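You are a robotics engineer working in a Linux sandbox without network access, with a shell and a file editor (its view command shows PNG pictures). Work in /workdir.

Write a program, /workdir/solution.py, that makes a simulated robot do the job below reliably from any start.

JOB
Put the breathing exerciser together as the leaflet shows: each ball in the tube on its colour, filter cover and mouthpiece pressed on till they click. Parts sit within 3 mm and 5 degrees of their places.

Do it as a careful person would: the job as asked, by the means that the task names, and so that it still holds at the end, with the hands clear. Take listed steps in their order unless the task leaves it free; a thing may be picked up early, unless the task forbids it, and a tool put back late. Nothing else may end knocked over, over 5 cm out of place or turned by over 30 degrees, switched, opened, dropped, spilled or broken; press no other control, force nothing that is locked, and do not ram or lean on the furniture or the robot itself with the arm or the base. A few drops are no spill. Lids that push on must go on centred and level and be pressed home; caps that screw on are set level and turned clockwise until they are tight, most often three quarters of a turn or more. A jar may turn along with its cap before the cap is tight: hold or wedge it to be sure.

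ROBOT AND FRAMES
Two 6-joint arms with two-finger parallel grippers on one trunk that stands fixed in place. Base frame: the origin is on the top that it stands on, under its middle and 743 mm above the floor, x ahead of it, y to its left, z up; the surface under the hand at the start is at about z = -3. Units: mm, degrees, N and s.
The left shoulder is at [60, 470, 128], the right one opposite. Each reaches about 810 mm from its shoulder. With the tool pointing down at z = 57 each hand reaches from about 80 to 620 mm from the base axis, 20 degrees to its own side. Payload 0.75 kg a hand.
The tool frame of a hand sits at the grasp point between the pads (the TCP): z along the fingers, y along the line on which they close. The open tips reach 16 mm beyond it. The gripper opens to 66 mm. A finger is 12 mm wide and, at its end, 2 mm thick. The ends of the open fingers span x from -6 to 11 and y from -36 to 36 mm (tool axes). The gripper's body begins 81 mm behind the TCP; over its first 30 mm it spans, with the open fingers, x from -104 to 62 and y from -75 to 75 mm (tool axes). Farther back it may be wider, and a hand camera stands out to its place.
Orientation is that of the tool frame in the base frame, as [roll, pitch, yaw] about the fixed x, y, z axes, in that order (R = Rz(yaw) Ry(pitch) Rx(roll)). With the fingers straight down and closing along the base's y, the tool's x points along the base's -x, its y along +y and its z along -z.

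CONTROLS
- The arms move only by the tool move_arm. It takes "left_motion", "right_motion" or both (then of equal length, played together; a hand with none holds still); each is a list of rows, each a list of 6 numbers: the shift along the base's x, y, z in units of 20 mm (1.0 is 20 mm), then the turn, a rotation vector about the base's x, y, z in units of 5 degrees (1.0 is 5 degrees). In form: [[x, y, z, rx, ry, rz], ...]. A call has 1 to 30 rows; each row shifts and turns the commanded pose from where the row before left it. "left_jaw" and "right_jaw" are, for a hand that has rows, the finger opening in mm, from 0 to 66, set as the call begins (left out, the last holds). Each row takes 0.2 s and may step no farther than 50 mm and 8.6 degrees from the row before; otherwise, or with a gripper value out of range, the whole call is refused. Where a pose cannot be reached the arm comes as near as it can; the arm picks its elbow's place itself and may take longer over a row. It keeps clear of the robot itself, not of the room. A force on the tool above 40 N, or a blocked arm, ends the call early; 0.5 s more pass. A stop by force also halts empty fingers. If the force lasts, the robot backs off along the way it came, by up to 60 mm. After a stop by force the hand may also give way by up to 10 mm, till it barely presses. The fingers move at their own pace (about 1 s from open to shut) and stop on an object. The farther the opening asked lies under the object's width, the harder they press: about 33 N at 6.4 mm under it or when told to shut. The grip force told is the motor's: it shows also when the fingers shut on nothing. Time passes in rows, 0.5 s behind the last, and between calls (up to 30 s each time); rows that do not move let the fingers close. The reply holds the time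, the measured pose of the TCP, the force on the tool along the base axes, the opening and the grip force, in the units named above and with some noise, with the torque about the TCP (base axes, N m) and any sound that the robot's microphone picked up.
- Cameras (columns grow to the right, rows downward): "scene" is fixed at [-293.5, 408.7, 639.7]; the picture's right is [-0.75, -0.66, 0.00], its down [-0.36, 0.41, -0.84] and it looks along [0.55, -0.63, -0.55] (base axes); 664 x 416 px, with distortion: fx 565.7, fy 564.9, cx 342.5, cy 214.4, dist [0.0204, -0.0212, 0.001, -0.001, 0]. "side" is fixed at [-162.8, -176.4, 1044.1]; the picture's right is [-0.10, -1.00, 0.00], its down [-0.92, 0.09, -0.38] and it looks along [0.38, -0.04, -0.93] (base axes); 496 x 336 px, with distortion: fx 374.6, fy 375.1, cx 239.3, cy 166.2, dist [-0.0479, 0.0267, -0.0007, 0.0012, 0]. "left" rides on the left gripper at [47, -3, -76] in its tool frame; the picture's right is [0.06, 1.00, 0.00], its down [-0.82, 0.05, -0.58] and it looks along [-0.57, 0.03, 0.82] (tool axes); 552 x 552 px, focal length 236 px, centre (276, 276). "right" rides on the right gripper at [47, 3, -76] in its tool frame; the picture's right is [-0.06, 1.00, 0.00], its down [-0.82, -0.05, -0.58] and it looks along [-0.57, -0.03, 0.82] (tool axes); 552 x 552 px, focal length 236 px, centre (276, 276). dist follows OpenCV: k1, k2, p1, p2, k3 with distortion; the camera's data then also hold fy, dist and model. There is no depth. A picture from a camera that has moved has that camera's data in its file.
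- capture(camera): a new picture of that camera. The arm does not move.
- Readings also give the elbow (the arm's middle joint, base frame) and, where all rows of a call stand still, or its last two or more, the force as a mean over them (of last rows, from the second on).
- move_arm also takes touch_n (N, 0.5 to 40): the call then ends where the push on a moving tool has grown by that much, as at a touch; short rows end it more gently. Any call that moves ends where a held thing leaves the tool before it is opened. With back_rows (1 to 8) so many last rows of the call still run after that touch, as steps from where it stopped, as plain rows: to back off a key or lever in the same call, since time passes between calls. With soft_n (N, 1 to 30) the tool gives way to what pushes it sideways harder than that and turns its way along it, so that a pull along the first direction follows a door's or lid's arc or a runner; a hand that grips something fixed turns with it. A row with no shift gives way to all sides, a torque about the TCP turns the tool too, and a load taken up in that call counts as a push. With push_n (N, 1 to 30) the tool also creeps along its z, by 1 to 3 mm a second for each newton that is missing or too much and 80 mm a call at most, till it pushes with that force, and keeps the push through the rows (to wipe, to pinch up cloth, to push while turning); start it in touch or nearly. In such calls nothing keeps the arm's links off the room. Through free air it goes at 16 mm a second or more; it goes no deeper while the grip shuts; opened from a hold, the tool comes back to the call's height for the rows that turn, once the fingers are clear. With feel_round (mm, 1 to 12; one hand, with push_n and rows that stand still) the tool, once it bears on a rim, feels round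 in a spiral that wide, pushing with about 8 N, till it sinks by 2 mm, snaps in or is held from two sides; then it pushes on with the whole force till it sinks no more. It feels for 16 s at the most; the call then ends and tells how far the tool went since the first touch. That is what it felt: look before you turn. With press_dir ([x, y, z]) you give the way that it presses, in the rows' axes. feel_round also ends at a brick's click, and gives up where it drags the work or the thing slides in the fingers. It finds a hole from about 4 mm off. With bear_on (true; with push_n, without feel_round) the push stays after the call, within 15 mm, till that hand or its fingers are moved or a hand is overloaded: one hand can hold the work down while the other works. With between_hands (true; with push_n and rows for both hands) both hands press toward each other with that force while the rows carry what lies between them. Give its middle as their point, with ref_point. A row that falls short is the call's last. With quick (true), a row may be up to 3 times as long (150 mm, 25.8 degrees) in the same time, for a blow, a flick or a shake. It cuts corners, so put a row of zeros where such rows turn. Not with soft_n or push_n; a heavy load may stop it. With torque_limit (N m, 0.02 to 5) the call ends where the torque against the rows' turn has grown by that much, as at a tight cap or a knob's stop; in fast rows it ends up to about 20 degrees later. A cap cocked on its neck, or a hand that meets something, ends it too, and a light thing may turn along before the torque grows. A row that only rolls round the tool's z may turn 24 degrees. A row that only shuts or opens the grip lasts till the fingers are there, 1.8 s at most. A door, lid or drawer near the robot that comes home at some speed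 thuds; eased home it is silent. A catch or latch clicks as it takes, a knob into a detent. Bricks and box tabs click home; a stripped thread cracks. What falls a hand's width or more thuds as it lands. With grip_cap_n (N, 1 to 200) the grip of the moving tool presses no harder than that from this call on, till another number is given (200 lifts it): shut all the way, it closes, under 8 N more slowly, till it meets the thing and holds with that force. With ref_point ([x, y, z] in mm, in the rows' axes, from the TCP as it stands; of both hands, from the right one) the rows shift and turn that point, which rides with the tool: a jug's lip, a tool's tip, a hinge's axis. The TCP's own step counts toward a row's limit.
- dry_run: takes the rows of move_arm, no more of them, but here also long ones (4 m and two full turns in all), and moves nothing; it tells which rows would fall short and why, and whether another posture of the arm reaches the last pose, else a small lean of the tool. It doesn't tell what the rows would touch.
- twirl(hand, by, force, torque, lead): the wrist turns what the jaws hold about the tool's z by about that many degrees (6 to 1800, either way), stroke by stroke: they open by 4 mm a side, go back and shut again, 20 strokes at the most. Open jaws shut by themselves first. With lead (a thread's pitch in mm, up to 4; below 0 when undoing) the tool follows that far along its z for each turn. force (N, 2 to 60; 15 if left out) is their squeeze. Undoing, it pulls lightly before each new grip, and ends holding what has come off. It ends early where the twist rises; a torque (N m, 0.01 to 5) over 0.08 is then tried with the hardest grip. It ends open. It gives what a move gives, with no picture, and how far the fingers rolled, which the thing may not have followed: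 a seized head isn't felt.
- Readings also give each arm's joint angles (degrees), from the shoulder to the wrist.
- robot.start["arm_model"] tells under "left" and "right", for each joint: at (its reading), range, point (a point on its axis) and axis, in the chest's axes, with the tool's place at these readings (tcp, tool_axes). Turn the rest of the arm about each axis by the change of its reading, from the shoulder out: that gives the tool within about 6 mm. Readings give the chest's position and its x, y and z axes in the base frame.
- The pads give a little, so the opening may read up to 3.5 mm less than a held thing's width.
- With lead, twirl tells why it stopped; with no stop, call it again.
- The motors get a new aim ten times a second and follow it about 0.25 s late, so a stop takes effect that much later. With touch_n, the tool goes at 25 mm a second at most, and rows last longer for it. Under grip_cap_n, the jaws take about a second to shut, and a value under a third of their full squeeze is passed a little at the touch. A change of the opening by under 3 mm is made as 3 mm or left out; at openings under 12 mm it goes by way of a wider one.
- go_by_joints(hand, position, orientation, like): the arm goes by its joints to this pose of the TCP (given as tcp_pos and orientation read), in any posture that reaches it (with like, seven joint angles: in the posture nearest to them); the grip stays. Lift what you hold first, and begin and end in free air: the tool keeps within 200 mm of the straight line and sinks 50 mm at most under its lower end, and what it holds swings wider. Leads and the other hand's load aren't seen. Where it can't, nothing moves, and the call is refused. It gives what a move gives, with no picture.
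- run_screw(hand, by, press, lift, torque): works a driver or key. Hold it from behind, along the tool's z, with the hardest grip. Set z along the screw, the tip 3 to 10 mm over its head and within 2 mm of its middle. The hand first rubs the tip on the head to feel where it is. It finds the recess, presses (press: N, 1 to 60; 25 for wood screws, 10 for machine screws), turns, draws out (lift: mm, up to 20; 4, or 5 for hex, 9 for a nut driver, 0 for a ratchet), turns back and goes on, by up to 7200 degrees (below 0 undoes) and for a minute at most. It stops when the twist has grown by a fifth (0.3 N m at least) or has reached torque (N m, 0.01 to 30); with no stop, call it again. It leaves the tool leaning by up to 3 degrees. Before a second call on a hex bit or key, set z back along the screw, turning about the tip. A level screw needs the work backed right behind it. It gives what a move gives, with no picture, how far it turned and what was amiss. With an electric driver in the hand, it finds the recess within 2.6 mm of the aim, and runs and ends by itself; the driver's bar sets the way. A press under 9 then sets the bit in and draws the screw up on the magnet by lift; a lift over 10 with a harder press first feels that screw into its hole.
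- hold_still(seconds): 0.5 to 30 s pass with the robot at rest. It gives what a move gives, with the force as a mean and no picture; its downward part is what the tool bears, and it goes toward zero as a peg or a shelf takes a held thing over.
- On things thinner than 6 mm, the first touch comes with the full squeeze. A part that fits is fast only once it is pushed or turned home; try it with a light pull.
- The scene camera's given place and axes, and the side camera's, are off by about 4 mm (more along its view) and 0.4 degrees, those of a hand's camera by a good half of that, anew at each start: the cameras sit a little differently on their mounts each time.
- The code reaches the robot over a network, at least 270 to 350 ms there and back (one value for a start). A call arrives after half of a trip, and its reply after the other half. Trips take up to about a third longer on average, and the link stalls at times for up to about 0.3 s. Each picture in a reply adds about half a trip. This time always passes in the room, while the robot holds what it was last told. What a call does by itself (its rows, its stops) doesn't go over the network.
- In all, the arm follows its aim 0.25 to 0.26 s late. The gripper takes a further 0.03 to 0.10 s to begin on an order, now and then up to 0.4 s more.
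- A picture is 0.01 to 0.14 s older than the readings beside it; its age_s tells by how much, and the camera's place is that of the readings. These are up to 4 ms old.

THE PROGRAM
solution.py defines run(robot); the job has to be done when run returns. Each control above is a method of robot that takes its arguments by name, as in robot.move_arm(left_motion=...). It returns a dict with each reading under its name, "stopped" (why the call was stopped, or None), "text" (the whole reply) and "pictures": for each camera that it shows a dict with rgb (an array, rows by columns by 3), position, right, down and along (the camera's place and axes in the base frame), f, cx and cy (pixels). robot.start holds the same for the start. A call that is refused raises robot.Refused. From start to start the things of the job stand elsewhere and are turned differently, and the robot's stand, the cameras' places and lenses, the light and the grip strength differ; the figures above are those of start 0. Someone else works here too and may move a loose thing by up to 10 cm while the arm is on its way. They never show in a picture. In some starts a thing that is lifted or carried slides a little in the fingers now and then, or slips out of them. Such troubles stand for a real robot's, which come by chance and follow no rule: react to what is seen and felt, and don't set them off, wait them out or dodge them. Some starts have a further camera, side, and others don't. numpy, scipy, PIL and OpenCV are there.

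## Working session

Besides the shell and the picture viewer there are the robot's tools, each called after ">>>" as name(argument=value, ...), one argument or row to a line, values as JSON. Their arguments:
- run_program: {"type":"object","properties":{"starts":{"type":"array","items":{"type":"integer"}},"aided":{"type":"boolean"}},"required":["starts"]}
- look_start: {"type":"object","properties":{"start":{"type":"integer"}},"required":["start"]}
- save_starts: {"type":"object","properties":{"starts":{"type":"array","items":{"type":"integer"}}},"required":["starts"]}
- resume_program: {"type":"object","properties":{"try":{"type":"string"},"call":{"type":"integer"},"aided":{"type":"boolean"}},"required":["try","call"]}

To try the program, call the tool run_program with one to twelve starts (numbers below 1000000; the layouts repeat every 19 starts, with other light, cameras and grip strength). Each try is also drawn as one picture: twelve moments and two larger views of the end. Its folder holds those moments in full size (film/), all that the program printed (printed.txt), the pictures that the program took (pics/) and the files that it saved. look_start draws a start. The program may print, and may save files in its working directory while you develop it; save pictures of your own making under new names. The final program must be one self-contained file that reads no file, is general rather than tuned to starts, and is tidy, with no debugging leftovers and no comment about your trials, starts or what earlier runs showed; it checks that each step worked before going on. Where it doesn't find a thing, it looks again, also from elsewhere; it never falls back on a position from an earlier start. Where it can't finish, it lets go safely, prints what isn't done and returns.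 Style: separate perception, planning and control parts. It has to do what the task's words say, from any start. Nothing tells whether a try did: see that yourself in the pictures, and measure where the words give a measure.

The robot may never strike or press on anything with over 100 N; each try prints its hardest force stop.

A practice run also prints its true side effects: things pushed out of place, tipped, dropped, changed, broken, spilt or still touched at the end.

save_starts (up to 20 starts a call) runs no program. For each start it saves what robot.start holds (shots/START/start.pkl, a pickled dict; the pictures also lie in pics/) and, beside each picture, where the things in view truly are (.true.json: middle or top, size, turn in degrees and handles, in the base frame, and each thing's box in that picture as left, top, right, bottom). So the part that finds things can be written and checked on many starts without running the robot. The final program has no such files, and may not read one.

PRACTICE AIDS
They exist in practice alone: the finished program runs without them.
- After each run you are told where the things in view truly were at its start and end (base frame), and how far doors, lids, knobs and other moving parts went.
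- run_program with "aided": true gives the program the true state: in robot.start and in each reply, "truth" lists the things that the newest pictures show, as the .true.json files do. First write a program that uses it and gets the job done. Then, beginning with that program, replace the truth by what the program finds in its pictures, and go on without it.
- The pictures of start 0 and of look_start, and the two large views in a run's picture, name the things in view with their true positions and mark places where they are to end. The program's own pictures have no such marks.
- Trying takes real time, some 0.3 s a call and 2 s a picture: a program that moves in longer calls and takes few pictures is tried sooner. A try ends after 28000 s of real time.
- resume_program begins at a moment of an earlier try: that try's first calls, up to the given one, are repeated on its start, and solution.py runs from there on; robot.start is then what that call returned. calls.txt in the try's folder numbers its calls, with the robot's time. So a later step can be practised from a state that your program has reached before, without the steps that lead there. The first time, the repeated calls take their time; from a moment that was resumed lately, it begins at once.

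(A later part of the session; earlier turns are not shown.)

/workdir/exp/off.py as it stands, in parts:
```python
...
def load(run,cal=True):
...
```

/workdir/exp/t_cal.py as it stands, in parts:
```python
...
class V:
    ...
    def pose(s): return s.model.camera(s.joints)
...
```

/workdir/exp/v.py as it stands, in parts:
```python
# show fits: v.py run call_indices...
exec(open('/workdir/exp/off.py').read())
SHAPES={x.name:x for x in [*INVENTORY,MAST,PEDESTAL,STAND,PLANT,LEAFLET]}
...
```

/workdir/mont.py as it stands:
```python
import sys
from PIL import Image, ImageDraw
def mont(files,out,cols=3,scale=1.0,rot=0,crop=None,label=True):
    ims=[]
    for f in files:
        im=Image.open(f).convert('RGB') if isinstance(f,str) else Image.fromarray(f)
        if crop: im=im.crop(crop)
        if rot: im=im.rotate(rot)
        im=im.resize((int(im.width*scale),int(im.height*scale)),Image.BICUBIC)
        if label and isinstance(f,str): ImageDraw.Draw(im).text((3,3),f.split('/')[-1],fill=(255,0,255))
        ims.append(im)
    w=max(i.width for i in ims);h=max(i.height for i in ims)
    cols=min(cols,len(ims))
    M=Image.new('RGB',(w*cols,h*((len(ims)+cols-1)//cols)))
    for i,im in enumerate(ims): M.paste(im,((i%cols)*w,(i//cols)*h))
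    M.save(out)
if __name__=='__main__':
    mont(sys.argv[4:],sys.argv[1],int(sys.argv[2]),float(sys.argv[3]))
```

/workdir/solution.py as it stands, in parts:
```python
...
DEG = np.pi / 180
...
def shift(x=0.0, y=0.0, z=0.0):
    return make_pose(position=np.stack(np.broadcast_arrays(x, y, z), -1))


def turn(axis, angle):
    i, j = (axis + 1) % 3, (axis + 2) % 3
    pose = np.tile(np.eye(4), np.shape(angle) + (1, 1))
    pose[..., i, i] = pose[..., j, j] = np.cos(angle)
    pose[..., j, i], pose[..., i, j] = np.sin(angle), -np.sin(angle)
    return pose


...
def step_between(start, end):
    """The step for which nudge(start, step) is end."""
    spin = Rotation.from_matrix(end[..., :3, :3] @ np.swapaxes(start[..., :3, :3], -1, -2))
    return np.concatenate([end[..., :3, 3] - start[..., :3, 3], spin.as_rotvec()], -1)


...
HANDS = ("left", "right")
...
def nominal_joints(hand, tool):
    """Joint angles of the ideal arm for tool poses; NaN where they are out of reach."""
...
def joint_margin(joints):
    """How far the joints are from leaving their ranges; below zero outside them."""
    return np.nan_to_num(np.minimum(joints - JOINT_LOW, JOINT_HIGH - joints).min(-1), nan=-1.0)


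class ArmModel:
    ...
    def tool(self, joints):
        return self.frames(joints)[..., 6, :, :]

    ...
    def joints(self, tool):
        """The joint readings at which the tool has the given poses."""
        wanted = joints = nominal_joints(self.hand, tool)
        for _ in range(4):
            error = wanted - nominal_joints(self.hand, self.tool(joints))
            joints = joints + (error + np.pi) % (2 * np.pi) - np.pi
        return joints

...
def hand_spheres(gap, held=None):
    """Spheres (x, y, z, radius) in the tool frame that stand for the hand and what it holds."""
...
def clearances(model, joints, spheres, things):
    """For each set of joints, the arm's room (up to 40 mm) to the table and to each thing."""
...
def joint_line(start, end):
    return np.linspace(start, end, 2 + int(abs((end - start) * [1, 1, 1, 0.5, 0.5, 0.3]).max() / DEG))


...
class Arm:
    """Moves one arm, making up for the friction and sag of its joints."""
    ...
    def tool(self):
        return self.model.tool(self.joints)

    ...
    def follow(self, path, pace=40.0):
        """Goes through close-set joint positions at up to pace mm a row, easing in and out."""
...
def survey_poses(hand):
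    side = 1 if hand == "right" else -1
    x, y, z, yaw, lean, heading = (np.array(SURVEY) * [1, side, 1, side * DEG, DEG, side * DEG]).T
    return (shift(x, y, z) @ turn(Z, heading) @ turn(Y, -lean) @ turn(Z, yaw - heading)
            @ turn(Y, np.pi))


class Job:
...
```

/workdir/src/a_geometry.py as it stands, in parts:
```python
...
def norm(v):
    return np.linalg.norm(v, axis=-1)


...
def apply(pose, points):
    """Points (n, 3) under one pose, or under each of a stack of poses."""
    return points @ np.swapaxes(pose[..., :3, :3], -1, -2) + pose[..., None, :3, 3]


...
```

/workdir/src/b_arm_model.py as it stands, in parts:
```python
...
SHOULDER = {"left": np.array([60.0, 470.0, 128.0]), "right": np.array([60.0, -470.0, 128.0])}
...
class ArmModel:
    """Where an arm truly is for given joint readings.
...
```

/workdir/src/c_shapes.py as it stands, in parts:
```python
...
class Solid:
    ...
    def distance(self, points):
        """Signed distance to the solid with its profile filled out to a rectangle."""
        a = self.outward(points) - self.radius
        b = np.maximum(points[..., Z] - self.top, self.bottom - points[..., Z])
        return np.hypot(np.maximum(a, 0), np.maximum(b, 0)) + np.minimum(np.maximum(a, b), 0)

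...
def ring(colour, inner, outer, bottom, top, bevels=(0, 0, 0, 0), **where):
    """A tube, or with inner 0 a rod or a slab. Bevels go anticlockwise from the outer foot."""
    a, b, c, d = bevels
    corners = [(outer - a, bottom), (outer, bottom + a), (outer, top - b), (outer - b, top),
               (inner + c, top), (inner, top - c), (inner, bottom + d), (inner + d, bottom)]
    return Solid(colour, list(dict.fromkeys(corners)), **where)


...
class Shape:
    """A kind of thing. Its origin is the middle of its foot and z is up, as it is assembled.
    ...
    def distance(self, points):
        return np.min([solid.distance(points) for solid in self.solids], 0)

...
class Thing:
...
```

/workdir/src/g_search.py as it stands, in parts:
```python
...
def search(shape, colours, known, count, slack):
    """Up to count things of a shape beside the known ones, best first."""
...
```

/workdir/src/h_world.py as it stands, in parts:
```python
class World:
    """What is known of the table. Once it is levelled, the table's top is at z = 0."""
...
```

```bash
cd /workdir && python - <<'E'
import pickle,glob,re,collections
L=pickle.load(open('runs/012_start5/log.pkl','rb'))
for i in (400,402,403,404,413):
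    print(i,[l for l in L[i][2]['text'].splitlines() if not l.startswith(('left','chest'))], [k for k in L[i][2] if not k.startswith(('left','right'))])
c=collections.Counter()
for f in glob.glob('runs/01[012]*/log.pkl'):
    for n,k,r in pickle.load(open(f,'rb')):
        if n=='move_arm':
            for l in r['text'].splitlines():
                if not l.startswith(('left_','right_','chest','t:')): c[re.sub(r'[-\d.]+','#',l)]+=1
print(c)
E
cat src/i_planning.py
```

```text
400 ['t: 669.4', 'right_tcp_pos: [177.0, -279.1, 42.0]', 'right_orientation: [-179.5, -23.8, 90.4]', 'right_wrist_force: [1.2, -0.4, 2.4]', 'right_moment: [-0.03, 0.07, 0.08]', 'right_finger_gap: 38.6', 'right_grasp_force: 0.1', 'right_joint angles: [42.8, -22.1, 0.0, 154.8, 31.7, 35.4, 108.0]', 'right_elbow: [17.1, -509.0, 427.8]', "right joints allow a turn about the tool's z of: [60.0, -280.0]"] ['stopped', 'text', 't', 'chest position', 'chest axes', 'truth', 'pictures']
402 ['t: 671.1', 'right_tcp_pos: [176.2, -277.3, 37.1]', 'right_orientation: [-179.5, -23.8, 90.4]', 'right_wrist_force: [1.6, 0.2, 2.2]', 'right_moment: [-0.04, 0.07, 0.1]', 'right_finger_gap: 38.6', 'right_grasp_force: 0.0', 'right_joint angles: [43.4, -20.9, 0.0, 155.2, 32.9, 33.8, 107.1]', 'right_elbow: [23.1, -504.9, 429.9]', "right hand out of reach, approached as far as the arm can: row 1 (row 1: the arm would meet the robot's body; short by 15.0 mm and 1.0 degrees)", "right joints allow a turn about the tool's z of: [0.0, -280.0]"] ['stopped', 'text', 't', 'chest position', 'chest axes', 'truth', 'pictures']
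403 ['t: 672.1', 'right_tcp_pos: [176.0, -277.2, 36.9]', 'right_orientation: [-179.4, -23.7, 90.5]', 'right_wrist_force: [-0.3, -0.3, 1.7]', 'right_moment: [-0.08, 0.08, 0.07]', 'right_finger_gap: 38.6', 'right_grasp_force: 0.1', 'right_joint angles: [43.4, -20.8, 0.0, 155.2, 32.9, 33.8, 107.1]', 'right_elbow: [23.1, -504.9, 429.9]', "right hand out of reach, approached as far as the arm can: row 1 (row 1: the arm would meet the robot's body; short by 17.0 mm and 1.0 degrees)", "right joints allow a turn about the tool's z of: [0.0, -280.0]"] ['stopped', 'text', 't', 'chest position', 'chest axes', 'truth', 'pictures']
404 ['t: 673.2', 'right_tcp_pos: [176.0, -277.2, 36.9]', 'right_orientation: [-179.4, -23.7, 90.5]', 'right_wrist_force: [0.4, 0.0, 2.2]', 'right_moment: [-0.07, 0.07, 0.07]', 'right_finger_gap: 38.6', 'right_grasp_force: 0.0', 'right_joint angles: [43.4, -20.8, 0.0, 155.2, 32.9, 33.8, 107.1]', 'right_elbow: [23.1, -504.9, 429.9]', "right hand out of reach, approached as far as the arm can: row 1 (row 1: the arm would meet the robot's body; short by 18.0 mm and 2.0 degrees)", "right joints allow a turn about the tool's z of: [0.0, -280.0]"] ['stopped', 'text', 't', 'chest position', 'chest axes', 'truth', 'pictures']
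413 ['t: 683.1', 'right_tcp_pos: [183.4, -313.3, 33.2]', 'right_orientation: [175.4, -13.8, 89.6]', 'right_wrist_force: [2.2, 2.3, -1.5]', 'right_moment: [0.11, -0.05, -0.02]', 'right_finger_gap: 38.6', 'right_grasp_force: 0.1', 'right_joint angles: [45.6, -24.8, 0.0, 156.3, 10.7, 35.7, 128.5]', 'right_elbow: [9.9, -521.1, 425.0]', "right joints allow a turn about the tool's z of: [40.0, -300.0]"] ['stopped', 'text', 't', 'chest position', 'chest axes', 'truth', 'pictures']
Counter({"right joints allow a turn about the tool's z of: [#, #]": 2022, "left joints allow a turn about the tool's z of: [#, #]": 1429, 'heard: thud': 28, 'heard: snap': 11, "right hand out of reach, approached as far as the arm can: row # (row #: the arm would meet the robot's body; short by # mm and # degrees)": 10, 'right hand out of reach, approached as far as the arm can: row # (row #: joint # at its end (# is at the shoulder); short by # mm and # degrees)': 4, 'right hand out of reach, approached as far as the arm can: row # (row #: the arm is stretched; short by # mm and # degrees)': 3, 'stops so far: #, the hardest at # N': 2, 'stopped in row # (right hand): the force on the tool passed its limit at # N (the readings are from after the stop); the commanded pose is now the measured one': 2, 'stopped in row # (right hand): the held thing left the tool; the commanded pose is now the measured one': 1})
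# ======================================================================================
# Planning
# ======================================================================================

PAD_X, TIP_Z = 3.7, 16.0
STAND_OFF, LIFT, HOVER = 60.0, 28.0, 20.0
# Cross sections of a finger: z, least and most x, least and most y, and the room it is given.
FINGER_SECTIONS = np.array([(16, -1.4, 8.8, 0, 2, 0.5), (-4, -7.8, 12.7, 1.5, 9.3, 2),
                            (-46, -26, 28, 4, 26, 4), (-78, -22, 25, 5, 27, 5)])
# Spheres (x, y, z, radius) round the rest of the hand.
HAND_BODY = np.vstack([grid((-11, 11), (-58, -29, 0, 29, 58), (-95,), (23,)),
                       [(52, 0, -84, 21), (-55, 0, -116, 34), (-94, 0, -116, 36)],
                       grid((0,), (0,), (-135, -170, -205), (45,))])


@dataclass
class Hold:
    """How a shape is gripped: its width, the pads' heights on it, and the tips' lead on those."""

    width: float
    heights: tuple
    lead: float

    @property
    def opening(self):
        return self.width + 15


HOLDS = {TUBE: Hold(28, (85, 65, 45), 8), BRIDGE: Hold(38, (18,), 6), FILTER: Hold(24, (20.5,), 4),
         COVER: Hold(40, (19,), 8), MOUTHPIECE: Hold(24, (25, 36), 7),
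         **dict.fromkeys(BALLS.values(), Hold(20, (10,), 5))}


@cache
def grasps(shape):
    """Tool poses on a shape. Those in one row differ only by a symmetry of the shape."""
    hold = HOLDS[shape]
    spins = np.arange(0, 360, 15 if shape.is_round else 180) * DEG
    height, pitch = grid(hold.heights, np.arange(-110, 111, 10) * DEG).T[:, :, None]
    poses = (shift(z=height) @ turn(Z, spins) @ turn(Y, np.pi + pitch)
             @ shift(-PAD_X, 0, hold.lead - TIP_Z))
    return poses.reshape(1, -1, 4, 4) if shape in BALLS.values() else poses


def hand_spheres(gap, held=None):
    """Spheres (x, y, z, radius) in the tool frame that stand for the hand and what it holds."""
    spheres = [HAND_BODY]
    for z in (16, 10, 3, -5, -14, -24, -35, -46, -60, -76):
        x0, x1, y0, y1, room = (np.interp(-z, -FINGER_SECTIONS[:, 0], column)
                                for column in FINGER_SECTIONS[:, 1:].T)
        across = np.outer((-1, 1), gap / 2 + np.array([y0, y1])).ravel()
        spheres.append(grid(np.linspace(x0, x1, 2 + int((x1 - x0) / 18)), across, [z], [room]))
    if held:
        points = np.vstack([solid.edges(12)[:, 0] for solid in held.shape.solids])
        spheres.append(np.c_[apply(held.pose, points), np.ones(len(points))])
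    return np.vstack(spheres)


def clearances(model, joints, spheres, things):
    """For each set of joints, the arm's room (up to 40 mm) to the table and to each thing."""
    frames = model.frames(joints)
    elbow, wrist = frames[:, 2, None, :3, 3], frames[:, 3, None, :3, 3]
    forearm = elbow + (wrist - elbow) * np.linspace(0, 0.85, 6)[:, None]
    points = np.concatenate([apply(frames[:, 6], spheres[:, :3]), forearm], 1)
    radii = np.broadcast_to(np.r_[spheres[:, 3], np.full(6, 52.0)], points.shape[:2])
    rooms = np.full((len(joints), 1 + len(things)), 40.0)
    rooms[:, 0] = np.minimum((points[..., Z] - radii).min(1), 40)
    for k, thing in enumerate(things):
        away = points - thing.middle
        near = np.einsum("nmi,nmi->nm", away, away) < (norm(thing.shape.half_size) + 40 + radii) ** 2
        np.minimum.at(rooms[:, k + 1], near.nonzero()[0], thing.distance(points[near]) - radii[near])
    return rooms


def stay_costs(model, tools, rise, spheres, things):
    """How awkward it is to work at each tool pose, to back off from it and to rise from it."""
    stack = np.stack([tools, tools @ shift(z=-15), tools @ shift(z=-STAND_OFF),
                      shift(z=rise / 2) @ tools, shift(z=rise) @ tools], 1)
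    tilt = np.arccos(np.clip(-tools[:, Z, Z], -1, 1))
    joints = nominal_joints(model.hand, stack)
    good = ((joint_margin(joints).min(1) > -4 * DEG) & (tilt < 85 * DEG)).nonzero()[0]
    costs = np.full(len(tools), np.inf)
    if len(good):
        joints = model.joints(stack[good])
        margin = joint_margin(joints).min(1) / DEG
        fine = (margin > 0) & (np.ptp(joints, axis=1).max(1) < 45 * DEG)
        good, joints, margin = good[fine], joints[fine], margin[fine]
        rooms = clearances(model, joints.reshape(-1, 6), spheres, things)
        rooms = rooms.reshape(len(good), stack.shape[1], 1 + len(things)).min(1)
        crowding = np.where(rooms > 0, 4 / (1 + abs(rooms)) - 4 / 41, np.inf).sum(1)
        twist = joints[:, 0, 3] ** 2 + joints[:, 0, 5] ** 2
        costs[good] = crowding + 4 / (3 + margin) + (tilt[good] / (60 * DEG)) ** 2 + 0.04 * twist
    return costs


def best_grasps(model, thing, rise, things, rows=slice(None)):
    """For each row of grasps on a thing, the least cost and the tool pose that has it."""
    tools = thing.pose @ grasps(thing.shape)
    costs = np.full(tools.shape[:2], np.inf)
    costs[rows] = stay_costs(model, tools[rows].reshape(-1, 4, 4), rise,
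                             hand_spheres(HOLDS[thing.shape].opening), things
                             ).reshape(-1, tools.shape[1])
    return costs.min(1), tools[range(len(tools)), costs.argmin(1)]


@dataclass(eq=False)
class Transfer:
    """One hand takes the part at the tool pose pick and sets it on the target from place."""

    cost: float
    hand: str
    grasp_row: int
    part: Thing
    pick: np.ndarray
    held: Thing
    target: Thing
    place: np.ndarray


def cheapest(transfers):
    return min((transfer for transfer in transfers if transfer and np.isfinite(transfer.cost)),
               key=lambda transfer: transfer.cost, default=None)


def sight_costs(model, shape):
    """For each row of grasps, how badly the camera sees where the held part's foot is going."""
    held = inverse(grasps(shape)[:, 0])
    mouth = apply(inverse(model.mount) @ held, -HOVER * UP[None])[:, 0]
    out_of_sight = (abs(mouth[:, Y]) > 1.1 * mouth[:, Z]) & (shape not in BALLS.values())
    return 5.0 * out_of_sight + 7.0 * (shape is TUBE) * (held[:, Z, Z] > -np.cos(45 * DEG))


def plan_transfer(models, part, targets, rise, things):
    """The best way to carry a part to each of the targets, or None where there is none."""
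    shape, options = part.shape, [[] for _ in targets]
    ends = [np.eye(4), shift(z=shape.height) @ turn(X, np.pi)][:1 + (shape in (TUBE, FILTER))]
    for model, end in itertools.product(models.values(), ends):
        source = Thing(shape, part.pose @ end)
        if source.pose[Z, Z] < -0.9 and len(ends) > 1:
            continue
        pick_costs, picks = best_grasps(model, source, LIFT, things)
        for target, transfers in zip(targets, options):
            costs, places = best_grasps(model, target, rise, things, np.isfinite(pick_costs))
            costs += pick_costs + 0.3 * np.arange(len(costs)) / len(costs)
            costs += sight_costs(model, shape) * (target.lowest > BOARD_PLATE)
            k = costs.argmin()
            transfers.append(Transfer(costs[k], model.hand, k, part, picks[k],
                                      Thing(shape, inverse(picks[k]) @ source.pose), target, places[k]))
    return [cheapest(transfers) for transfers in options]


def redirect(model, transfer, targets, rise, things):
    """A transfer that has begun, led on to the best of other targets; None if it can't be."""
    options, row = [], transfer.grasp_row
    for target in targets:
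        costs, places = best_grasps(model, target, rise, things, [row])
        options.append(replace(transfer, cost=costs[row], target=target, place=places[row]))
    return cheapest(options)


def free_spots(near, things, count):
    """Places on the table, well apart, that have room round them and lie near a point."""
    spots = grid(np.arange(90, 420, 20), np.arange(-400, 341, 20), [10])
    room = np.min([thing.distance(spots) for thing in things], 0)
    chosen = []
    for k in np.argsort(norm(spots - near) - 4 * np.minimum(room, 70)):
        if room[k] > 35 and len(chosen) < count and all(norm(spots[k] - s) > 70 for s in chosen):
            chosen.append(spots[k])
    return [shift(*spot[:2]) for spot in chosen]


def resting_places(shape, spots, rests, things):
    """The shape at each of the spots, in each attitude and at several turns, where it has room."""
    places = []
    for spot, rest in itertools.product(spots, rests):
        span = 360 if rest[Z, Z] < 0.9 else 1 if shape.is_round else 180
        for yaw in range(0, span, 60):
            place = Thing(shape, spot @ turn(Z, yaw * DEG) @ rest)
            points = apply(place.pose, shape.edges[::20, 0])
            if min(thing.distance(points).min() for thing in things) > 15:
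                places.append(place)
    return places


def plan_stopover(models, part, target, rise, things):
    """The best first leg of a transfer by way of the table, for a new hand or a new grip."""
    spots = (free_spots(np.array([220.0, 0, 0]), things, 4) + free_spots(part.middle, things, 2))
    stops = resting_places(part.shape, spots, [np.eye(4)], things)
    firsts = [leg for leg in plan_transfer(models, part, stops, LIFT, things) if leg]
    if not firsts:
        stops = resting_places(part.shape, spots[::2], [part.rest], things)
        firsts = [leg for leg in plan_transfer(models, part, stops, LIFT, things) if leg]
    firsts = sorted(firsts, key=lambda leg: leg.cost)[:8]
    for leg in firsts:
        second = plan_transfer(models, leg.target, [target], rise, things)[0]
        leg.cost += second.cost if second else 50 + norm(leg.target.middle - target.middle)
    return cheapest(firsts)


def plan_move(models, world, seats):
    """The easiest transfer toward filling one of the seats, and the seat if it ends in one."""
    tasks = [(seat, part, world.in_seat(seat, seat.drop))
             for seat in seats for part in world.of_shape(seat.shape) if world.of_shape(BASE)]
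    moves = {plan_transfer(models, part, [target], seat.depth + HOVER, world.things(but=part))[0]: seat
             for seat, part, target in tasks}
    for seat, part, target in tasks:
        if not cheapest(moves) or cheapest(moves).cost > 7 and seat is tasks[0][0]:
            moves[plan_stopover(models, part, target, seat.depth + HOVER, world.things(but=part))] = None
    return cheapest(moves), moves.get(cheapest(moves))


def aligned(tool, held, target):
    """The tool pose, turned as little as can be, at which what it holds lies on the target."""
    carried = tool @ held.pose
    if held.shape in BALLS.values():
        spin = np.zeros(3)
    elif held.shape.is_round:
        axis = target.pose[:3, Z]
        either_end = held.shape in (TUBE, FILTER) and carried[:3, Z] @ axis < 0
        spin = swing(carried[:3, Z], -axis if either_end else axis)
    else:
        spin = min(step_between(carried, target.pose @ turn(Z, np.array([0, np.pi])))[:, 3:], key=norm)
    tool = nudge(tool, np.r_[0, 0, 0, spin])
    return shift(*(target.middle - Thing(held.shape, tool @ held.pose).middle)) @ tool


def on_ledge(tool, part):
    """The tool pose, shifted so that the fingertips' lower corners are at the part's foot."""
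    corners = apply(tool, np.array([(PAD_X - 5, 0, TIP_Z), (PAD_X + 5, 0, TIP_Z)]))
    pads = apply(tool, np.array([(PAD_X, 0, TIP_Z - 5)]))[0]
    return shift(*(part.pose[:3, 3] - [*pads[:2], corners[:, Z].min()])) @ tool


def shown_share(model, tool, gap, points, others):
    """The share of the points that the hand's camera would see from a tool pose."""
    camera = tool @ model.mount
    local = apply(inverse(camera), points)
    shown = (abs(local[:, :2]) < 1.05 * local[:, Z:]).all(1) & unhidden(points, camera[:3, 3], others)
    slopes = local[:, :2] / np.maximum(local[:, Z:], 1)
    for outline in finger_outlines(model, gap):
        shown &= [cv2.pointPolygonTest(outline, slope, False) < 0 for slope in slopes]
    return shown.mean()


def have_room(model, tools, spheres, things, room):
    """Those of the tool poses that the arm reaches with that much room."""
    joints = model.joints(tools)
    good = joint_margin(joints) > 0
    good[good] = clearances(model, joints[good], spheres, things).min(1) > room
    return tools[good]


def base_lookouts(model, gap, held, hover, world):
    """Tool poses from which the base shows past the held part: hover, or one to either side."""
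    offsets = (grid(np.arange(-90, 91, 45), np.arange(-125, 126, 25))
               @ [np.cross(hover[:3, Y], UP), hover[:3, Y] * [1, 1, 0]])
    tools = have_room(model, make_pose(position=offsets + 0.1 * norm(offsets)[:, None] * UP) @ hover,
                      hand_spheres(gap, held), world.things(), 10)
    points = apply(world.base.pose, grid(np.linspace(-105, 105, 8), (-40, 8, 40), (PLATE,)))

    def worth(tool):
        others = world.things(but=world.base) + [Thing(held.shape, tool @ held.pose)]
        return (min(shown_share(model, tool, gap, points, others), 0.45)
                - 0.0015 * norm(tool[:3, 3] - hover[:3, 3]))

    if worth(hover) > 0.3:
        return [hover]
    sideways = (tools[:, :3, 3] - hover[:3, 3]) @ hover[:3, Y]
    best = [max(side, key=worth) for side in (tools[sideways < -9], tools[sideways > 9]) if len(side)]
    return [tool for tool in best if worth(tool) > 0.05] or [max([hover, *tools], key=worth)]


def bore_lookout(model, tool, gap, ball, things):
    """A tool pose like the given one from which the camera looks straight down on a ball."""
    pitch, yaw, height = grid(np.arange(-30, 31, 10) * DEG, np.arange(-180, 180, 45) * DEG,
                              (200, 230, 260)).T
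    tools = turn(Z, yaw) @ tool @ turn(Y, pitch)
    eyes = ball.middle + height[:, None] * UP
    tools = make_pose(position=eyes - (tools @ model.mount)[:, :3, 3]) @ tools
    return min((other for other in have_room(model, tools, hand_spheres(gap), things, 12)
                if shown_share(model, other, gap, ball.middle[None], [])),
               key=lambda other: norm(step_between(tool, other)[3:]), default=None)


def lookouts(model, place, spheres, things, count=5):
    """Tool poses, well apart, from which a place and its surroundings show."""
    x, y, z, yaw = grid(np.arange(-240, 241, 80), np.arange(-240, 241, 80), (270, 340, 400),
                        np.arange(0, 360, 45) * DEG).T
    place = place * [1, 1, 0]
    eyes = place + np.c_[x, y, z]
    heading, lean = np.arctan2(-y, -x), np.arctan2(np.hypot(x, y), z)
    tools = (make_pose(position=eyes) @ turn(Z, heading) @ turn(Y, -lean) @ turn(Z, yaw - heading)
             @ turn(Y, np.pi + 8 * DEG) @ shift(*-model.mount[:3, 3]))
    tools = have_room(model, tools[tools[:, X, 3] > 60], spheres, things, 30)
    joints, chosen = model.joints(tools), []
    strain = 40 * (abs(joints[:, 3]) + abs(joints[:, 5])) + 0.3 * norm(tools[:, :2, 3] - place[:2])
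    apart = np.full(len(tools), 200.0)
    for _ in range(min(count, len(tools))):
        chosen.append(tools[np.argmax(apart - strain)])
        apart = np.minimum(apart, norm(tools[:, :2, 3] - chosen[-1][:2, 3]))
    return chosen


def joint_line(start, end):
    return np.linspace(start, end, 2 + int(abs((end - start) * [1, 1, 1, 0.5, 0.5, 0.3]).max() / DEG))


def ways_out(model, joints):
    """Higher and more drawn-in postures near the given one."""
    offsets = np.vstack([grid((0,), (0,), (20, 50, 90, 130)),
                         grid((-70, 0, 70), (-70, 0, 70), (25, 100, 200)),
                         grid((-150, 0, 150), (-150, 0, 150), (110,))])
    raised = model.joints(make_pose(position=offsets) @ model.tool(joints))
    swung = joints - np.outer((15, 30, 50), [0, DEG, 0, 0, 0, 0])
    ways = np.vstack([raised, swung, np.r_[joints[0], -25 * DEG, 95 * DEG, joints[3:]]])
    return ways[joint_margin(ways) > -3 * DEG]


def plan_path(model, start, goal, spheres, things):
    """Joint positions from start to goal that keep off everything, and the room at each.

    Away from its ends, the path prefers to pass higher than any loose thing reaches.
    """
    def marks(joints):
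        return apply(model.tool(joints), np.array([(0, 0, 30), (-100, 0, -110), (0, 0, -200)]))

    ends = np.array([start, goal])
    end_rooms = clearances(model, ends, spheres, things)[:, None]
    if end_rooms[1].min() < -1:
        return None
    nodes = np.vstack([ways_out(model, start), ways_out(model, goal)])
    nodes = np.vstack([ends, nodes[clearances(model, nodes, spheres, things).min(1) > 6]])
    costs = norm(marks(nodes[:, None]) - marks(nodes[None])).mean(-1) + 30

    @cache
    def leg(i, j):
        line = joint_line(nodes[i], nodes[j])
        rooms, away = clearances(model, line, spheres, things), marks(line) - marks(ends[:, None])
        wanted = (end_rooms - 0.2 * abs(end_rooms) - 2 + 0.1 * norm(away).mean(-1)[..., None]).min(0)
        low = (apply(model.tool(line), spheres[:, :3])[..., Z].min(1)
               < np.minimum(norm(away[:, :, 0, :2]).min(0), TUBE.height + 10))
        strain = low.mean() + np.maximum(np.minimum(wanted, 24) - rooms, 0).max() ** 2 / 50
        return line, rooms.min(1), strain if (rooms > np.minimum(wanted, 5)).all() else 1e6

    factors, checked = np.full(costs.shape, 1.3), np.zeros(costs.shape, bool)
    for _ in range(400):
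        totals, next_node = dijkstra((costs * factors).T, indices=1, return_predecessors=True)
        route = [(0, next_node[0])]
        while route[-1][1] != 1:
            route.append((route[-1][1], next_node[route[-1][1]]))
        if totals[0] > 1e6:
            break
        if all(checked[pair] for pair in route):
            return [np.concatenate([leg(*pair)[k] for pair in route]) for k in (0, 1)]
        for pair in route:
            factors[pair], checked[pair] = 1 + leg(*pair)[2], True
        factors[~checked] += 0.02
    return None
```

```bash
cd /workdir && grep -n -A4 -E "^(MAST|PEDESTAL|STAND|PLANT|POT|BOARD|LEAFLET) ?=" src/c_shapes.py | cut -c1-170 | head -50
cat > exp/e_dry.py <<'E'

import pickle,re
def run(robot):
    job=Job(robot);rng=np.random.default_rng(0);out=[]
    tours = {hand: job.models[hand].joints(survey_poses(hand)) for hand in HANDS}
    for hand, arm in job.arms.items():
        drawn_in = np.r_[arm.joints[0], tours[hand][0, 1:]]
        arm.follow(np.vstack([joint_line(arm.joints, drawn_in),joint_line(drawn_in, tours[hand][0])]))
    for hand,N in (('right',520),('left',200)):
        arm=job.arms[hand];s=1 if hand=='right' else -1;n=0
        while n<N:
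            x,y,z=rng.uniform(-20,330),s*rng.uniform(-700,150),rng.choice([15,15,40,80,130,200,280])
            lean,head,yaw=rng.uniform(0,80)*DEG,rng.uniform(0,6.28),rng.uniform(0,6.28)
            T=shift(x,y,z)@turn(Z,head)@turn(Y,-lean)@turn(Z,yaw-head)@turn(Y,np.pi)
            q=nominal_joints(hand,T)
            if joint_margin(q)<-3*DEG: continue
            r=clearances(arm.ideal,q[None],hand_spheres(66),job.world.fixtures)[0]
            if r[0]<0 or (r[1:].min()>39 and q[2]<150*DEG and rng.random()<.8): continue
            n+=1
            qs=arm.command+(q-arm.command)*(1-np.linspace(1,0,31)**1.7)[:,None];P=arm.ideal.tool(qs)
            rows=step_between(P[:-1],P[1:])/Arm.ROW_UNITS
            try: t=robot.dry_run(**{hand+'_motion':rows.round(5).tolist()})['text']
            except robot.Refused as e: t='REF '+str(e)
            out.append((hand,qs,t))
    pickle.dump(out,open('dry.pkl','wb'))
E
cat src/*.py exp/e_dry.py > solution.py
```

```text
198:BOARD = Shape("drying board",
199-              [slab("white", 200, 130, 0, BOARD_PLATE, 2.5)]
200-              + [ring("white", 0, 8, BOARD_PLATE, 22, centre=(x, 32)) for x in (-60, 0, 60)]
201-              + [ring("white", 5, 8, BOARD_PLATE, 11, centre=(x, -30)) for x in (-60, 0, 60)],
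202-              pitch=3.0)
203:POT = Shape("pot", [ring("clay", 0, 55, 0, 90)], pitch=5.0)
204:PLANT = Shape("plant", [ring("green", 0, 100, 0, 260)], pitch=20.0)
205-LEAFLET_LEAN = 30 * DEG
206:LEAFLET = Shape("leaflet", [ring("white", 0, 1, 0, 1, core=(209, 149))], pitch=6.0)
207:STAND = Shape("leaflet's stand", [ring("white", 0, 1, -240, 1, core=(209, 153))], pitch=40.0)
208:PEDESTAL = Shape("pedestal", [ring("dark", 0, 1, 0, 12, core=(160, 109), centre=(-50, 0)),
209-                              ring("dark", 0, 108, 0, 28), ring("dark", 0, 68, 0, 175)], pitch=40.0)
210:MAST = Shape("mast", [ring("dark", 0, 60, 0, 110), ring("dark", 0, 45, 0, 800)], pitch=40.0)
211-
212-
213-@dataclass(eq=False)
214-class Seat:
```

>>> run_program(
  starts=[5],
  aided=true,
)

```text
start 5: the program ran to its end; ended at 300 s after 722 calls; force stops 0; side effects: none; picture: runs/013_start5/film.png
truly, at the start (base frame, mm): exerciser base middle [240.0, 79.0, 7.0], turned -140.0 degrees; clear tube middle [314.0, 293.0, 44.0], turned 29.0 degrees; red ball middle [257.0, 314.0, 4.0], turned 53.0 degrees; clear tube middle [496.0, 403.0, 52.0], turned 123.0 degrees; yellow ball middle [407.0, 89.0, 4.0], turned 105.0 degrees; clear tube middle [485.0, 321.0, 52.0], turned -151.0 degrees; green ball middle [459.0, 176.0, 4.0], turned -55.0 degrees; top bridge middle [299.0, -255.0, 5.0], turned -116.0 degrees; filter middle [427.0, 2.0, 6.0], turned 48.0 degrees; filter cover middle [373.0, -127.0, 16.0], turned 174.0 degrees; mouthpiece middle [176.0, -259.0, 7.0], turned -89.0 degrees; drying board middle [432.0, 339.0, 5.0], turned -98.0 degrees; exerciser leaflet middle [588.0, 44.0, 126.0], turned -95.0 degrees
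truly, at the end (base frame, mm): exerciser base middle [240.0, 79.0, 7.0], turned -140.0 degrees; clear tube middle [314.0, 293.0, 44.0], turned 29.0 degrees; red ball middle [257.0, 314.0, 4.0], turned 53.0 degrees; clear tube middle [496.0, 403.0, 52.0], turned 123.0 degrees; yellow ball middle [407.0, 89.0, 4.0], turned 105.0 degrees; clear tube middle [485.0, 321.0, 52.0], turned -151.0 degrees; green ball middle [459.0, 176.0, 4.0], turned -55.0 degrees; top bridge middle [299.0, -255.0, 5.0], turned -116.0 degrees; filter middle [427.0, 2.0, 6.0], turned 48.0 degrees; filter cover middle [373.0, -127.0, 16.0], turned 174.0 degrees; mouthpiece middle [176.0, -259.0, 7.0], turned -89.0 degrees; drying board middle [432.0, 339.0, 5.0], turned -98.0 degrees
```

```bash
cd /workdir && cat > exp/t_dry.py <<'E'
exec(open('/workdir/exp/off.py').read())
import re,collections
D=pickle.load(open('runs/013_start5/dry.pkl','rb'))
c=collections.Counter(re.sub(r'(#,? ?)+','#',re.sub(r'[-\d.]+','#',t))[:230] for h,q,t in D)
for k,v in c.most_common(12): print(v,k)
print([t for h,q,t in D if 'body' in t][:2])
E
python exp/t_dry.py
```

```text
529 every row is in reach
103 right hand would fall short: row #(row #: the arm would meet the robot's body; short by #mm and #degrees; no clear posture reaches the last pose from here)
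37 right hand would fall short: row #(row #: the arm would meet the robot's body; short by #mm and #degrees; no clear posture reaches the last pose from here; it does with the tool turned by [#] degrees about the base axes)
32 left hand would fall short: row #(row #: the arm would meet the robot's body; short by #mm and #degrees; no clear posture reaches the last pose from here)
14 left hand would fall short: row #(row #: the arm would meet the robot's body; short by #mm and #degrees; no clear posture reaches the last pose from here; it does with the tool turned by [#] degrees about the base axes)
5 right hand would fall short: row #(row #: the arm would meet the robot's body; short by #mm and #degrees; another posture of the arm reaches the last pose)
["right hand would fall short: row 25, 26, 27 (row 25: the arm would meet the robot's body; short by 4.0 mm and 0.0 degrees; no clear posture reaches the last pose from here; it does with the tool turned by [-7.0, 29.0, -1.0] degrees about the base axes)", "right hand would fall short: row 22, 23, 24, 25, 26, 27, 28, 29, 30 (row 22: the arm would meet the robot's body; short by 22.0 mm and 6.0 degrees; no clear posture reaches the last pose from here)"]
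```

```bash
cd /workdir && cat > exp/t_dry.py <<'E'
exec(open('/workdir/exp/off.py').read())
import re,collections
D=pickle.load(open('runs/013_start5/dry.pkl','rb'))
W=World();good=[];edge=[]
for h,qs,t in D:
    m=re.search(r'\(row (\d+):.*?short by ([\d.]+) mm and ([\d.]+)',t);M=ArmModel(h)
    if not m: good+= [(h,q) for q in qs[-12:]];continue
    k=int(m[1]);good+=[(h,q) for q in qs[max(1,k-4):k]]
    st=step_between(M.tool(qs[k-1]),M.tool(qs[k]));f=np.clip(float(m[2])/norm(st[:3]),0,1)
    edge.append((h,qs[k]+(qs[k-1]-qs[k])*f))
S=hand_spheres(66)
def rooms(L,fx):
    return np.vstack([clearances(ArmModel(h),np.array([q for a,q in L if a==h]),S,fx)[:,1:] for h in ('right','left')])
if __name__=='__main__':
  re_,rg=rooms(edge,W.fixtures),rooms(good,W.fixtures)
  print(len(edge),len(good))
  for k,n in enumerate(('mast','pedL','pedR')):
    e=re_[(re_.argmin(1)==k)&(re_.min(1)<40),k];print(n,len(e),np.percentile(e,(0,10,50,90,100)),'good min',np.sort(rg[:,k])[:3])
  print('none',(re_.min(1)>=40).sum())
  for (h,q),r in zip(edge,re_):
    if r.min()>6:
        T=ArmModel(h).tool(q);P=apply(T,S[:,:3]);k=r.argmin();d=W.fixtures[k].distance(P)-S[:,3];i=d.argmin()
        print(h[0],(q/DEG).round(),r.round(),S[i].round(),(P[i]-W.fixtures[k].pose[:3,3]).round())
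E
python exp/t_dry.py | head -70
```

```text
191 7112
mast 55 [-93.92 -72.83 -50.94 -25.71  -4.87] good min [-83.21 -83.18 -79.32]
pedL 34 [-25.04 -19.66  -2.49  22.86  29.04] good min [-27.8  -27.6  -27.02]
pedR 101 [-49.39 -34.76  -3.49  27.    38.72] good min [-49.39 -44.26 -44.25]
none 1
r [  1. -30. 153.  -1.  57.  32.] [40. 40. 21.] [ 52.   0. -84.  21.] [107.  27. 137.]
r [-22. -41. 150.  -5.  69.  40.] [40. 40.  9.] [ 52.   0. -84.  21.] [ 96. -14. 176.]
r [ 77. -24. 156. -45.  67. -16.] [40. 40.  6.] [ 11.  58. -95.  23.] [ 58.  78. 130.]
r [-135.   -9.  144.   17.   69. -121.] [40. 40. 16.] [ 9. 35. 16.  0.] [ -57. -107.   38.]
r [-46. -36. 147.  -7.  73.  96.] [40. 40.  8.] [ 11. -58. -95.  23.] [ 63. -63. 198.]
r [ 64. -12. 141.   6.  87. -56.] [40. 40. 16.] [ 9. 35. 16.  0.] [ 1. 84. 93.]
r [ -6.  -4. 138. -14.  86.  79.] [40. 40. 35.] [  9. -35.  16.   0.] [ 84. -60.  87.]
r [ 67. -13. 142.  -7.  74. -97.] [40. 40. 34.] [-1. 33. 16.  0.] [70. 94. 61.]
r [-14. -20. 147.  -1.  70.  10.] [40. 40. 19.] [ 52.   0. -84.  21.] [106. -20. 153.]
r [ 97.  -8. 137.   1.  86.  36.] [40. 40. 39.] [  9. -35.  16.   0.] [  4. 107.  86.]
r [-68. -28. 145.  14.  81.  42.] [40. 40.  6.] [ 28. -59. -46.   4.] [ 42. -66. 156.]
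r [ 61. -27. 152.   8.  55.  85.] [40. 40. 17.] [-11. -58. -95.  23.] [ 53.  94. 145.]
r [ -6. -24. 157. -49.  57. -13.] [40. 40. 24.] [ 11.  58. -95.  23.] [103. -52. 119.]
r [ -68.  -20.  143.   16.   77. -118.] [40. 40. 30.] [-11.  58. -95.  23.] [  58. -104.  189.]
r [-48.  -4. 147. -35.  87.  24.] [40. 40. 27.] [ 28.  59. -46.   4.] [ 35. -93.  89.]
r [-18. -16. 143.  19.  84.  53.] [40. 40. 21.] [ 28. -59. -46.   4.] [ 92.  11. 158.]
r [-75. -16. 139. -13.  95.  45.] [40. 40. 31.] [  9. -33.  16.   0.] [-44. -89. 125.]
r [-26. -11. 145. -20.  67. 149.] [40. 40. 18.] [  9. -35.  16.   0.] [104. -92.  30.]
r [-95. -22. 141.  -6.  78. -42.] [40. 40. 30.] [ 28.  59. -46.   4.] [  -2. -102.  154.]
r [-19.   5. 140.  24.  95. 118.] [40. 40. 22.] [-1. 35. 16.  0.] [111.  38.  49.]
r [-55. -31. 150.   4.  59.  99.] [40. 40. 12.] [-11. -58. -95.  23.] [ 65. -80. 164.]
r [-80. -16. 142.   4.  86.  78.] [40. 40.  8.] [ -1. -35.  16.   0.] [ 20. -74.  92.]
r [-63.  11. 133.   8. 101. 135.] [40. 40. 22.] [ 9. 35. 16.  0.] [ 61. -96.  49.]
r [ 88. -36. 146.   0.  74.  93.] [40. 40. 10.] [-11. -58. -95.  23.] [ 10.  86. 202.]
r [ 62. -30. 148.  12.  73. 122.] [40. 40. 11.] [ -94.    0. -116.   36.] [ 97.  56. 191.]
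r [ 75. -12. 147. -22.  82.  57.] [40. 40. 14.] [ 9. 35. 16.  0.] [81. 85. 39.]
r [-147.  -63.  138.   -3.  122.  161.] [40. 40.  8.] [ 9. 35. 16.  0.] [-25.  33. 183.]
r [-34. -11. 151. -57.  63. -88.] [40. 40. 27.] [ -94.    0. -116.   36.] [101. -83.  97.]
r [ 105.  -38.  147.    0.   72. -107.] [40. 40.  7.] [-11.  58. -95.  23.] [-17.  84. 199.]
r [-68. -16. 141.  -6.  87. -51.] [40. 40. 10.] [ 9. 35. 16.  0.] [ 21. -76.  95.]
r [  22.   -2.  143.  -23.   93. -108.] [40. 40. 24.] [ -1. -35.  16.   0.] [111. -32.  52.]
r [-34. -15. 141. -18.  92.  -4.] [40. 40. 19.] [10. 37. 10.  1.] [ 50. -73.  98.]
r [145. -41. 160. -42.  55.   8.] [40. 40. 18.] [   0.    0. -135.   45.] [-81.  99. 196.]
r [-87.  -2. 135.  -6.  90.  75.] [40. 40. 34.] [  9. -35.  16.   0.] [ -19. -101.   92.]
r [ 61. -41. 158.  -3.  54. -34.] [40. 40.  7.] [ 11.  58. -95.  23.] [ 13.  97. 146.]
r [-102.    2.  137.    6.   98.   92.] [40. 40.  6.] [ -1. -35.  16.   0.] [  7. -75. 111.]
r [ 35.  15. 130.  -2. 104. -52.] [40. 40. 24.] [ 9. 35. 16.  0.] [ 71.  59. 111.]
r [ 34. -11. 137.  14.  85.  28.] [40. 40. 40.] [ 28.  59. -46.   4.] [ 150. -286.  140.]
r [ 62. -34. 146.  19.  87. -29.] [40. 40.  6.] [ 52.   0. -84.  21.] [ 23.  75. 200.]
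r [-21. -15. 139. -18.  93.  15.] [40. 40. 37.] [ 9. 35. 16.  0.] [ 81. -67.  91.]
r [ 79. -40. 149.   2.  71. -41.] [40. 40. 12.] [ 28.  59. -46.   4.] [-17.  82. 147.]
r [-68. -23. 142.   0.  91. -12.] [40. 40. 17.] [ 9. 33. 16.  0.] [ 59. -61. 102.]
r [-43.  -1. 139.   3.  79.   8.] [40. 40. 15.] [  9. -33.  16.   0.] [ 69. -90.  42.]
r [-35.  -9. 141.  19.  91. -55.] [40. 40. 33.] [  9. -35.  16.   0.] [112. -25.  61.]
l [-37.   6. 130.   0.  92. -95.] [40. 27. 40.] [  9. -35.  16.   0.] [ 127. -102.   34.]
l [ 45.  -3. 138.  13.  88. 102.] [40. 29. 40.] [-1. 35. 16.  0.] [ 68. 122.  39.]
l [-55. -21. 143. -20.  88.  13.] [40. 24. 40.] [ 52.   0. -84.  21.] [  36. -100.  197.]
l [130. -30. 160. -34.  46.  55.] [40. 21. 40.] [ 52.   0. -84.  21.] [-52.  96. 103.]
l [ 44. -31. 147.   7.  69.  92.] [40. 11. 40.] [-11. -58. -95.  23.] [ 68.  73. 185.]
l [ 19. -12. 145. -25.  83.  89.] [40. 19. 40.] [ 28. -59. -46.   4.] [ 89. -14. 142.]
l [ 59.  -3. 135.  12.  97.   5.] [40. 25. 40.] [  9. -35.  16.   0.] [37. 86. 97.]
l [ 43. -33. 160. -56.  35. -86.] [40. 21. 40.] [ -94.    0. -116.   36.] [ 80.  97. 109.]
l [ 97. -35. 146. -13.  84.  -9.] [40. 10. 40.] [ 28.  59. -46.   4.] [-27.  77. 156.]
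l [ 70. -15. 163. -78.  52. 153.] [40. 10. 40.] [   0.    0. -205.   45.] [ 43. 130. 181.]
```

```bash
cd /workdir && cat > exp/t_dry2.py <<'E'
__name__='x'
exec(open('/workdir/exp/t_dry.py').read())
re_=rooms(edge,W.fixtures);edge=[e for e,r in zip(edge,re_) if r[0]>39];rg=rooms(good,W.fixtures);good=[e for e,r in zip(good,rg) if r[0]>0]
for R,H in ((68,175),(90,195),(100,200),(105,205),(110,210)):
    P=Shape("pedestal", [ring("dark", 0, 1, 0, 12, core=(160, 109), centre=(-50, 0)),ring("dark", 0, max(R+20,108), 0, 28+R-68), ring("dark", 0, R, 0, H)], pitch=40.0)
    fx=[Thing(P, shift(*SHOULDER[hand][:2])) for hand in HANDS]
    e,g=rooms(edge,fx).min(1),rooms(good,fx).min(1)
    print(R,H,'edges missed',(e>0).sum(),len(e),np.sort(e)[-5:],'good lost',(g<0).sum(),len(g))
import json
for s in range(19):
    T={}
    for f in glob.glob(f'shots/{s}/pics/*.true.json'):
        j=json.load(open(f));j=j if isinstance(j,list) else j.get('things')
        for t in j: T[t['name'],tuple(t['centre'])]=min(norm(np.array(t['centre'][:2])-SHOULDER[h][:2]) for h in HANDS)
    if T: k=min(T,key=T.get);print(s,k[0],round(T[k]),end='; ')
E
python exp/t_dry2.py
```

```text
68 175 edges missed 61 136 [34.02 35.03 36.54 38.72 40.  ] good lost 473 6357
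90 195 edges missed 24 136 [13.03 16.72 17.34 21.82 24.99] good lost 1330 6357
100 200 edges missed 11 136 [ 3.28  5.67  6.72 11.82 14.99] good lost 1810 6357
105 205 edges missed 3 136 [-1.72 -1.27  1.72  6.82  9.99] good lost 2089 6357
110 210 edges missed 2 136 [-6.72 -6.31 -3.28  1.82  4.99] good lost 2349 6357
0 top bridge 194; 1 clear tube 218; 2 top bridge 251; 3 mouthpiece 172; 4 filter cover 334; 5 mouthpiece 241; 6 filter 148; 7 top bridge 174; 8 top bridge 181; 9 clear tube 272; 10 top bridge 181; 11 clear tube 245; 12 clear tube 243; 13 mouthpiece 329; 14 mouthpiece 282; 15 filter cover 188; 16 top bridge 246; 17 filter cover 175; 18 clear tube 232; 
```

```bash
cd /workdir && cat > exp/t_dry3.py <<'E'
__name__='x'
exec(open('/workdir/exp/t_dry.py').read())
from scipy.optimize import least_squares
re_=rooms(edge,W.fixtures);edge=[e for e,r in zip(edge,re_) if r[0]>39];rg=rooms(good,W.fixtures);good=[e for e,r in zip(good,rg) if r[0]>0]
def rel(L,waist): return np.array([(turn(Z,-q[0]) if waist else np.eye(4))@shift(*-SHOULDER[h][:2])@ArmModel(h).tool(q) for h,q in L])
rng=np.random.default_rng(1)
for waist in (0,1):
  E,G=rel(edge,waist),rel(good,waist);G=G[norm(apply(G,np.array([(0,0,-50.)]))[:,0,:2])<230]
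  def d(p,T):
    s=np.linspace(0,1,8)[:,None]
    P=apply(T,np.vstack([p[0:3]*s+p[3:6]*(1-s),p[9:12]*s+p[12:15]*(1-s)]));r=np.r_[np.full(8,p[6]),np.full(8,p[15])]
    return (np.sqrt((P[...,0]-p[8])**2+P[...,1]**2+np.maximum(P[...,2]-p[7],0)**2)-r).min(1)
  best=[]
  for t in range(6):
    p0=np.array([0,0,-30,0,0,-120,150,120,0, 0,0,-110,-70,0,-110,130.])+rng.normal(0,12,16)
    r=least_squares(lambda p:np.r_[d(p,E),np.minimum(d(p,G),0)*.5,(p-p0)*.01],p0,loss='soft_l1',f_scale=3,max_nfev=60);best.append((r.cost,r.x))
  c,p=min(best,key=lambda b:b[0]);print(waist,round(c),p.round(),np.percentile(d(p,E),(0,5,25,50,75,95,100)),np.percentile(d(p,G),(0,.5,2)))
E
python exp/t_dry3.py
```

```text
0 3346 [   6.  -25.  -18.    6.   37.  -26.  148.   22.   -4.  -13.  -20. -121.  -34.   17. -143.  190.] [-22.05 -13.3   -2.31   2.99   8.91  28.06  49.9 ] [-20.14 -12.37  -4.78]
1 3317 [   7.  -22.  -13.    6.   38.  -22.  190.   -8.  -40.   45.  -95. -114. -130.   50. -121.  140.] [-19.14 -12.69  -2.4    2.62  10.29  25.47  43.61] [-17.73 -12.3   -4.64]
```

```bash
cd /workdir && cat > exp/t_dry2.py <<'E'
__name__='x'
exec(open('/workdir/exp/t_dry.py').read())
re_=rooms(edge,W.fixtures);edge=[e for e,r in zip(edge,re_) if r[0]>39];rg=rooms(good,W.fixtures);good=[e for e,r in zip(good,rg) if r[0]>0]
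for c,r,h,R,H in ((75,35,60,98,200),(85,30,70,98,200),(85,30,90,98,200),(85,30,90,92,195),(80,30,90,100,205),(85,30,75,104,205)):
    P=Shape("pedestal", [ring("dark", 0, 1, 0, 12, core=(160, 109), centre=(-50, 0)),ring("dark", 0, r, 0, h,core=(c,c)), ring("dark", 0, R, 0, H)], pitch=40.0)
    fx=[Thing(P, shift(*SHOULDER[hand][:2])) for hand in HANDS]
    e,g=rooms(edge,fx).min(1),rooms(good,fx).min(1)
    print(c,r,h,R,H,'edges missed',(e>0).sum(),len(e),np.sort(e)[-5:],'good lost',(g<0).sum(),len(g), clearances(ArmModel('right'),DEG*np.array([[43.4, -20.9, 155.2, 32.9, 33.8, 107.1]]),hand_spheres(39),fx))
E
python exp/t_dry2.py; cat exp/t_plan.py; grep -n -B1 -A12 "def unhidden" src/*.py
```

```text
75 35 60 98 200 edges missed 12 136 [ 4.02  5.03  8.72 13.82 16.99] good lost 1735 6357 [[21.6 40.  -0.9]]
85 30 70 98 200 edges missed 9 136 [ 4.02  5.03  8.62  8.72 13.08] good lost 1800 6357 [[21.6 40.  -0.9]]
85 30 90 98 200 edges missed 0 136 [-4.13 -3.97 -3.58 -1.98 -0.61] good lost 1893 6357 [[ 21.6   40.   -19.99]]
85 30 90 92 195 edges missed 0 136 [-3.97 -3.58 -1.98 -1.51 -0.61] good lost 1640 6357 [[ 21.6   40.   -19.99]]
80 30 90 100 205 edges missed 1 136 [-2.89 -1.51 -0.61 -0.11  1.42] good lost 1987 6357 [[ 21.6   40.   -18.18]]
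85 30 75 104 205 edges missed 3 136 [-1.98 -0.97  2.72  3.62  9.43] good lost 2111 6357 [[21.6 40.  -6.9]]
exec(open('/workdir/exp/off.py').read())
sys.path.insert(0,'/workdir/exp');from lay import truth
def true_world(s):
    w=World();tr=truth(s);z0=[t for t in tr if 'base' in t['name']][0]['foot_top_z'][0]
    for t in tr:
        x=true_thing(t)
        if x: x.pose=shift(z=-z0)@x.pose;w.loose.append(x)
        P=shift(*t['centre'][:2])@turn(Z,t['yaw']*DEG)
        if 'leaf' in t['name']: w.fixtures.append(Thing(STAND,P@shift(y=-96)@turn(X,60*DEG)@shift(y=157)))
        if 'pot' in t['name']: w.fixtures.append(Thing(PLANT,P))
    return w
class Fake(Job):
    def __init__(j,s):
        j.world=true_world(s);j.models={h:ArmModel(h) for h in HANDS};j.out=[]
    def take_turn(j,h): return h
    def look_everywhere(j): raise Setback('missing')
    def pick(j,h,t):
        m=j.models[h];q0=m.joints(survey_poses(h)[0]);H=HOLDS[t.part.shape]
        a=plan_path(m,q0,m.joints(t.pick@shift(z=-STAND_OFF)),hand_spheres(H.opening),j.world.things())
        j.world.loose.remove(t.part)
        b=plan_path(m,m.joints(shift(z=LIFT)@t.pick),m.joints(shift(z=34 if t.target.pose[2,3]<100 else 20)@t.place),hand_spheres(H.width,t.held),j.world.things())
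        j.out.append(f"{t.part.shape.name[-4:]}{h[0].upper()}{t.cost:.1f}({np.arccos(min(1,-t.pick[2,2]))/DEG:.0f},{np.arccos(min(1,-t.place[2,2]))/DEG:.0f})"+('' if a else '!A')+('' if b else '!B'))
    def install(j,h,t,seat): j.world.seated.append(seat)
    def set_down(j,h,t): j.world.loose.append(t.target);j.out[-1]+='>'
if __name__=='__main__':
  for s in map(int,sys.argv[1:]):
    j=Fake(s);t0=time.time()
    for step in STEPS:
        for _ in range(3*len(step)):
            seats=[x for x in step if x not in j.world.seated]
            if not seats: break
            try: j.advance(seats)
            except Setback as e: j.out.append(f'[{e}]');j.world.seated.append(seats[0])
    print(s,f'{time.time()-t0:.0f}s',*j.out,flush=True)
src/f_fitting.py-7-
src/f_fitting.py:8:def unhidden(points, eye, others):
src/f_fitting.py-9-    """Which of the points none of the other things hides from the eye."""
src/f_fitting.py-10-    sight, free = unit(eye - points), np.ones(len(points), bool)
src/f_fitting.py-11-    for other in others:
src/f_fitting.py-12-        size = norm(other.shape.half_size)
src/f_fitting.py-13-        nearest = ((other.middle - points) * sight).sum(1)
src/f_fitting.py-14-        close = (norm(np.cross(other.middle - points, sight)) < size + 2) & (nearest > -size)
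src/f_fitting.py-15-        if close.any():
src/f_fitting.py-16-            steps = np.maximum(nearest[close, None] + np.arange(-size, size, 4), 3)
src/f_fitting.py-17-            lines = points[close, None] + sight[close, None] * steps[..., None]
src/f_fitting.py-18-            free[close] &= other.distance(lines).min(1) > 0.7
src/f_fitting.py-19-    return free
src/f_fitting.py-20-
```

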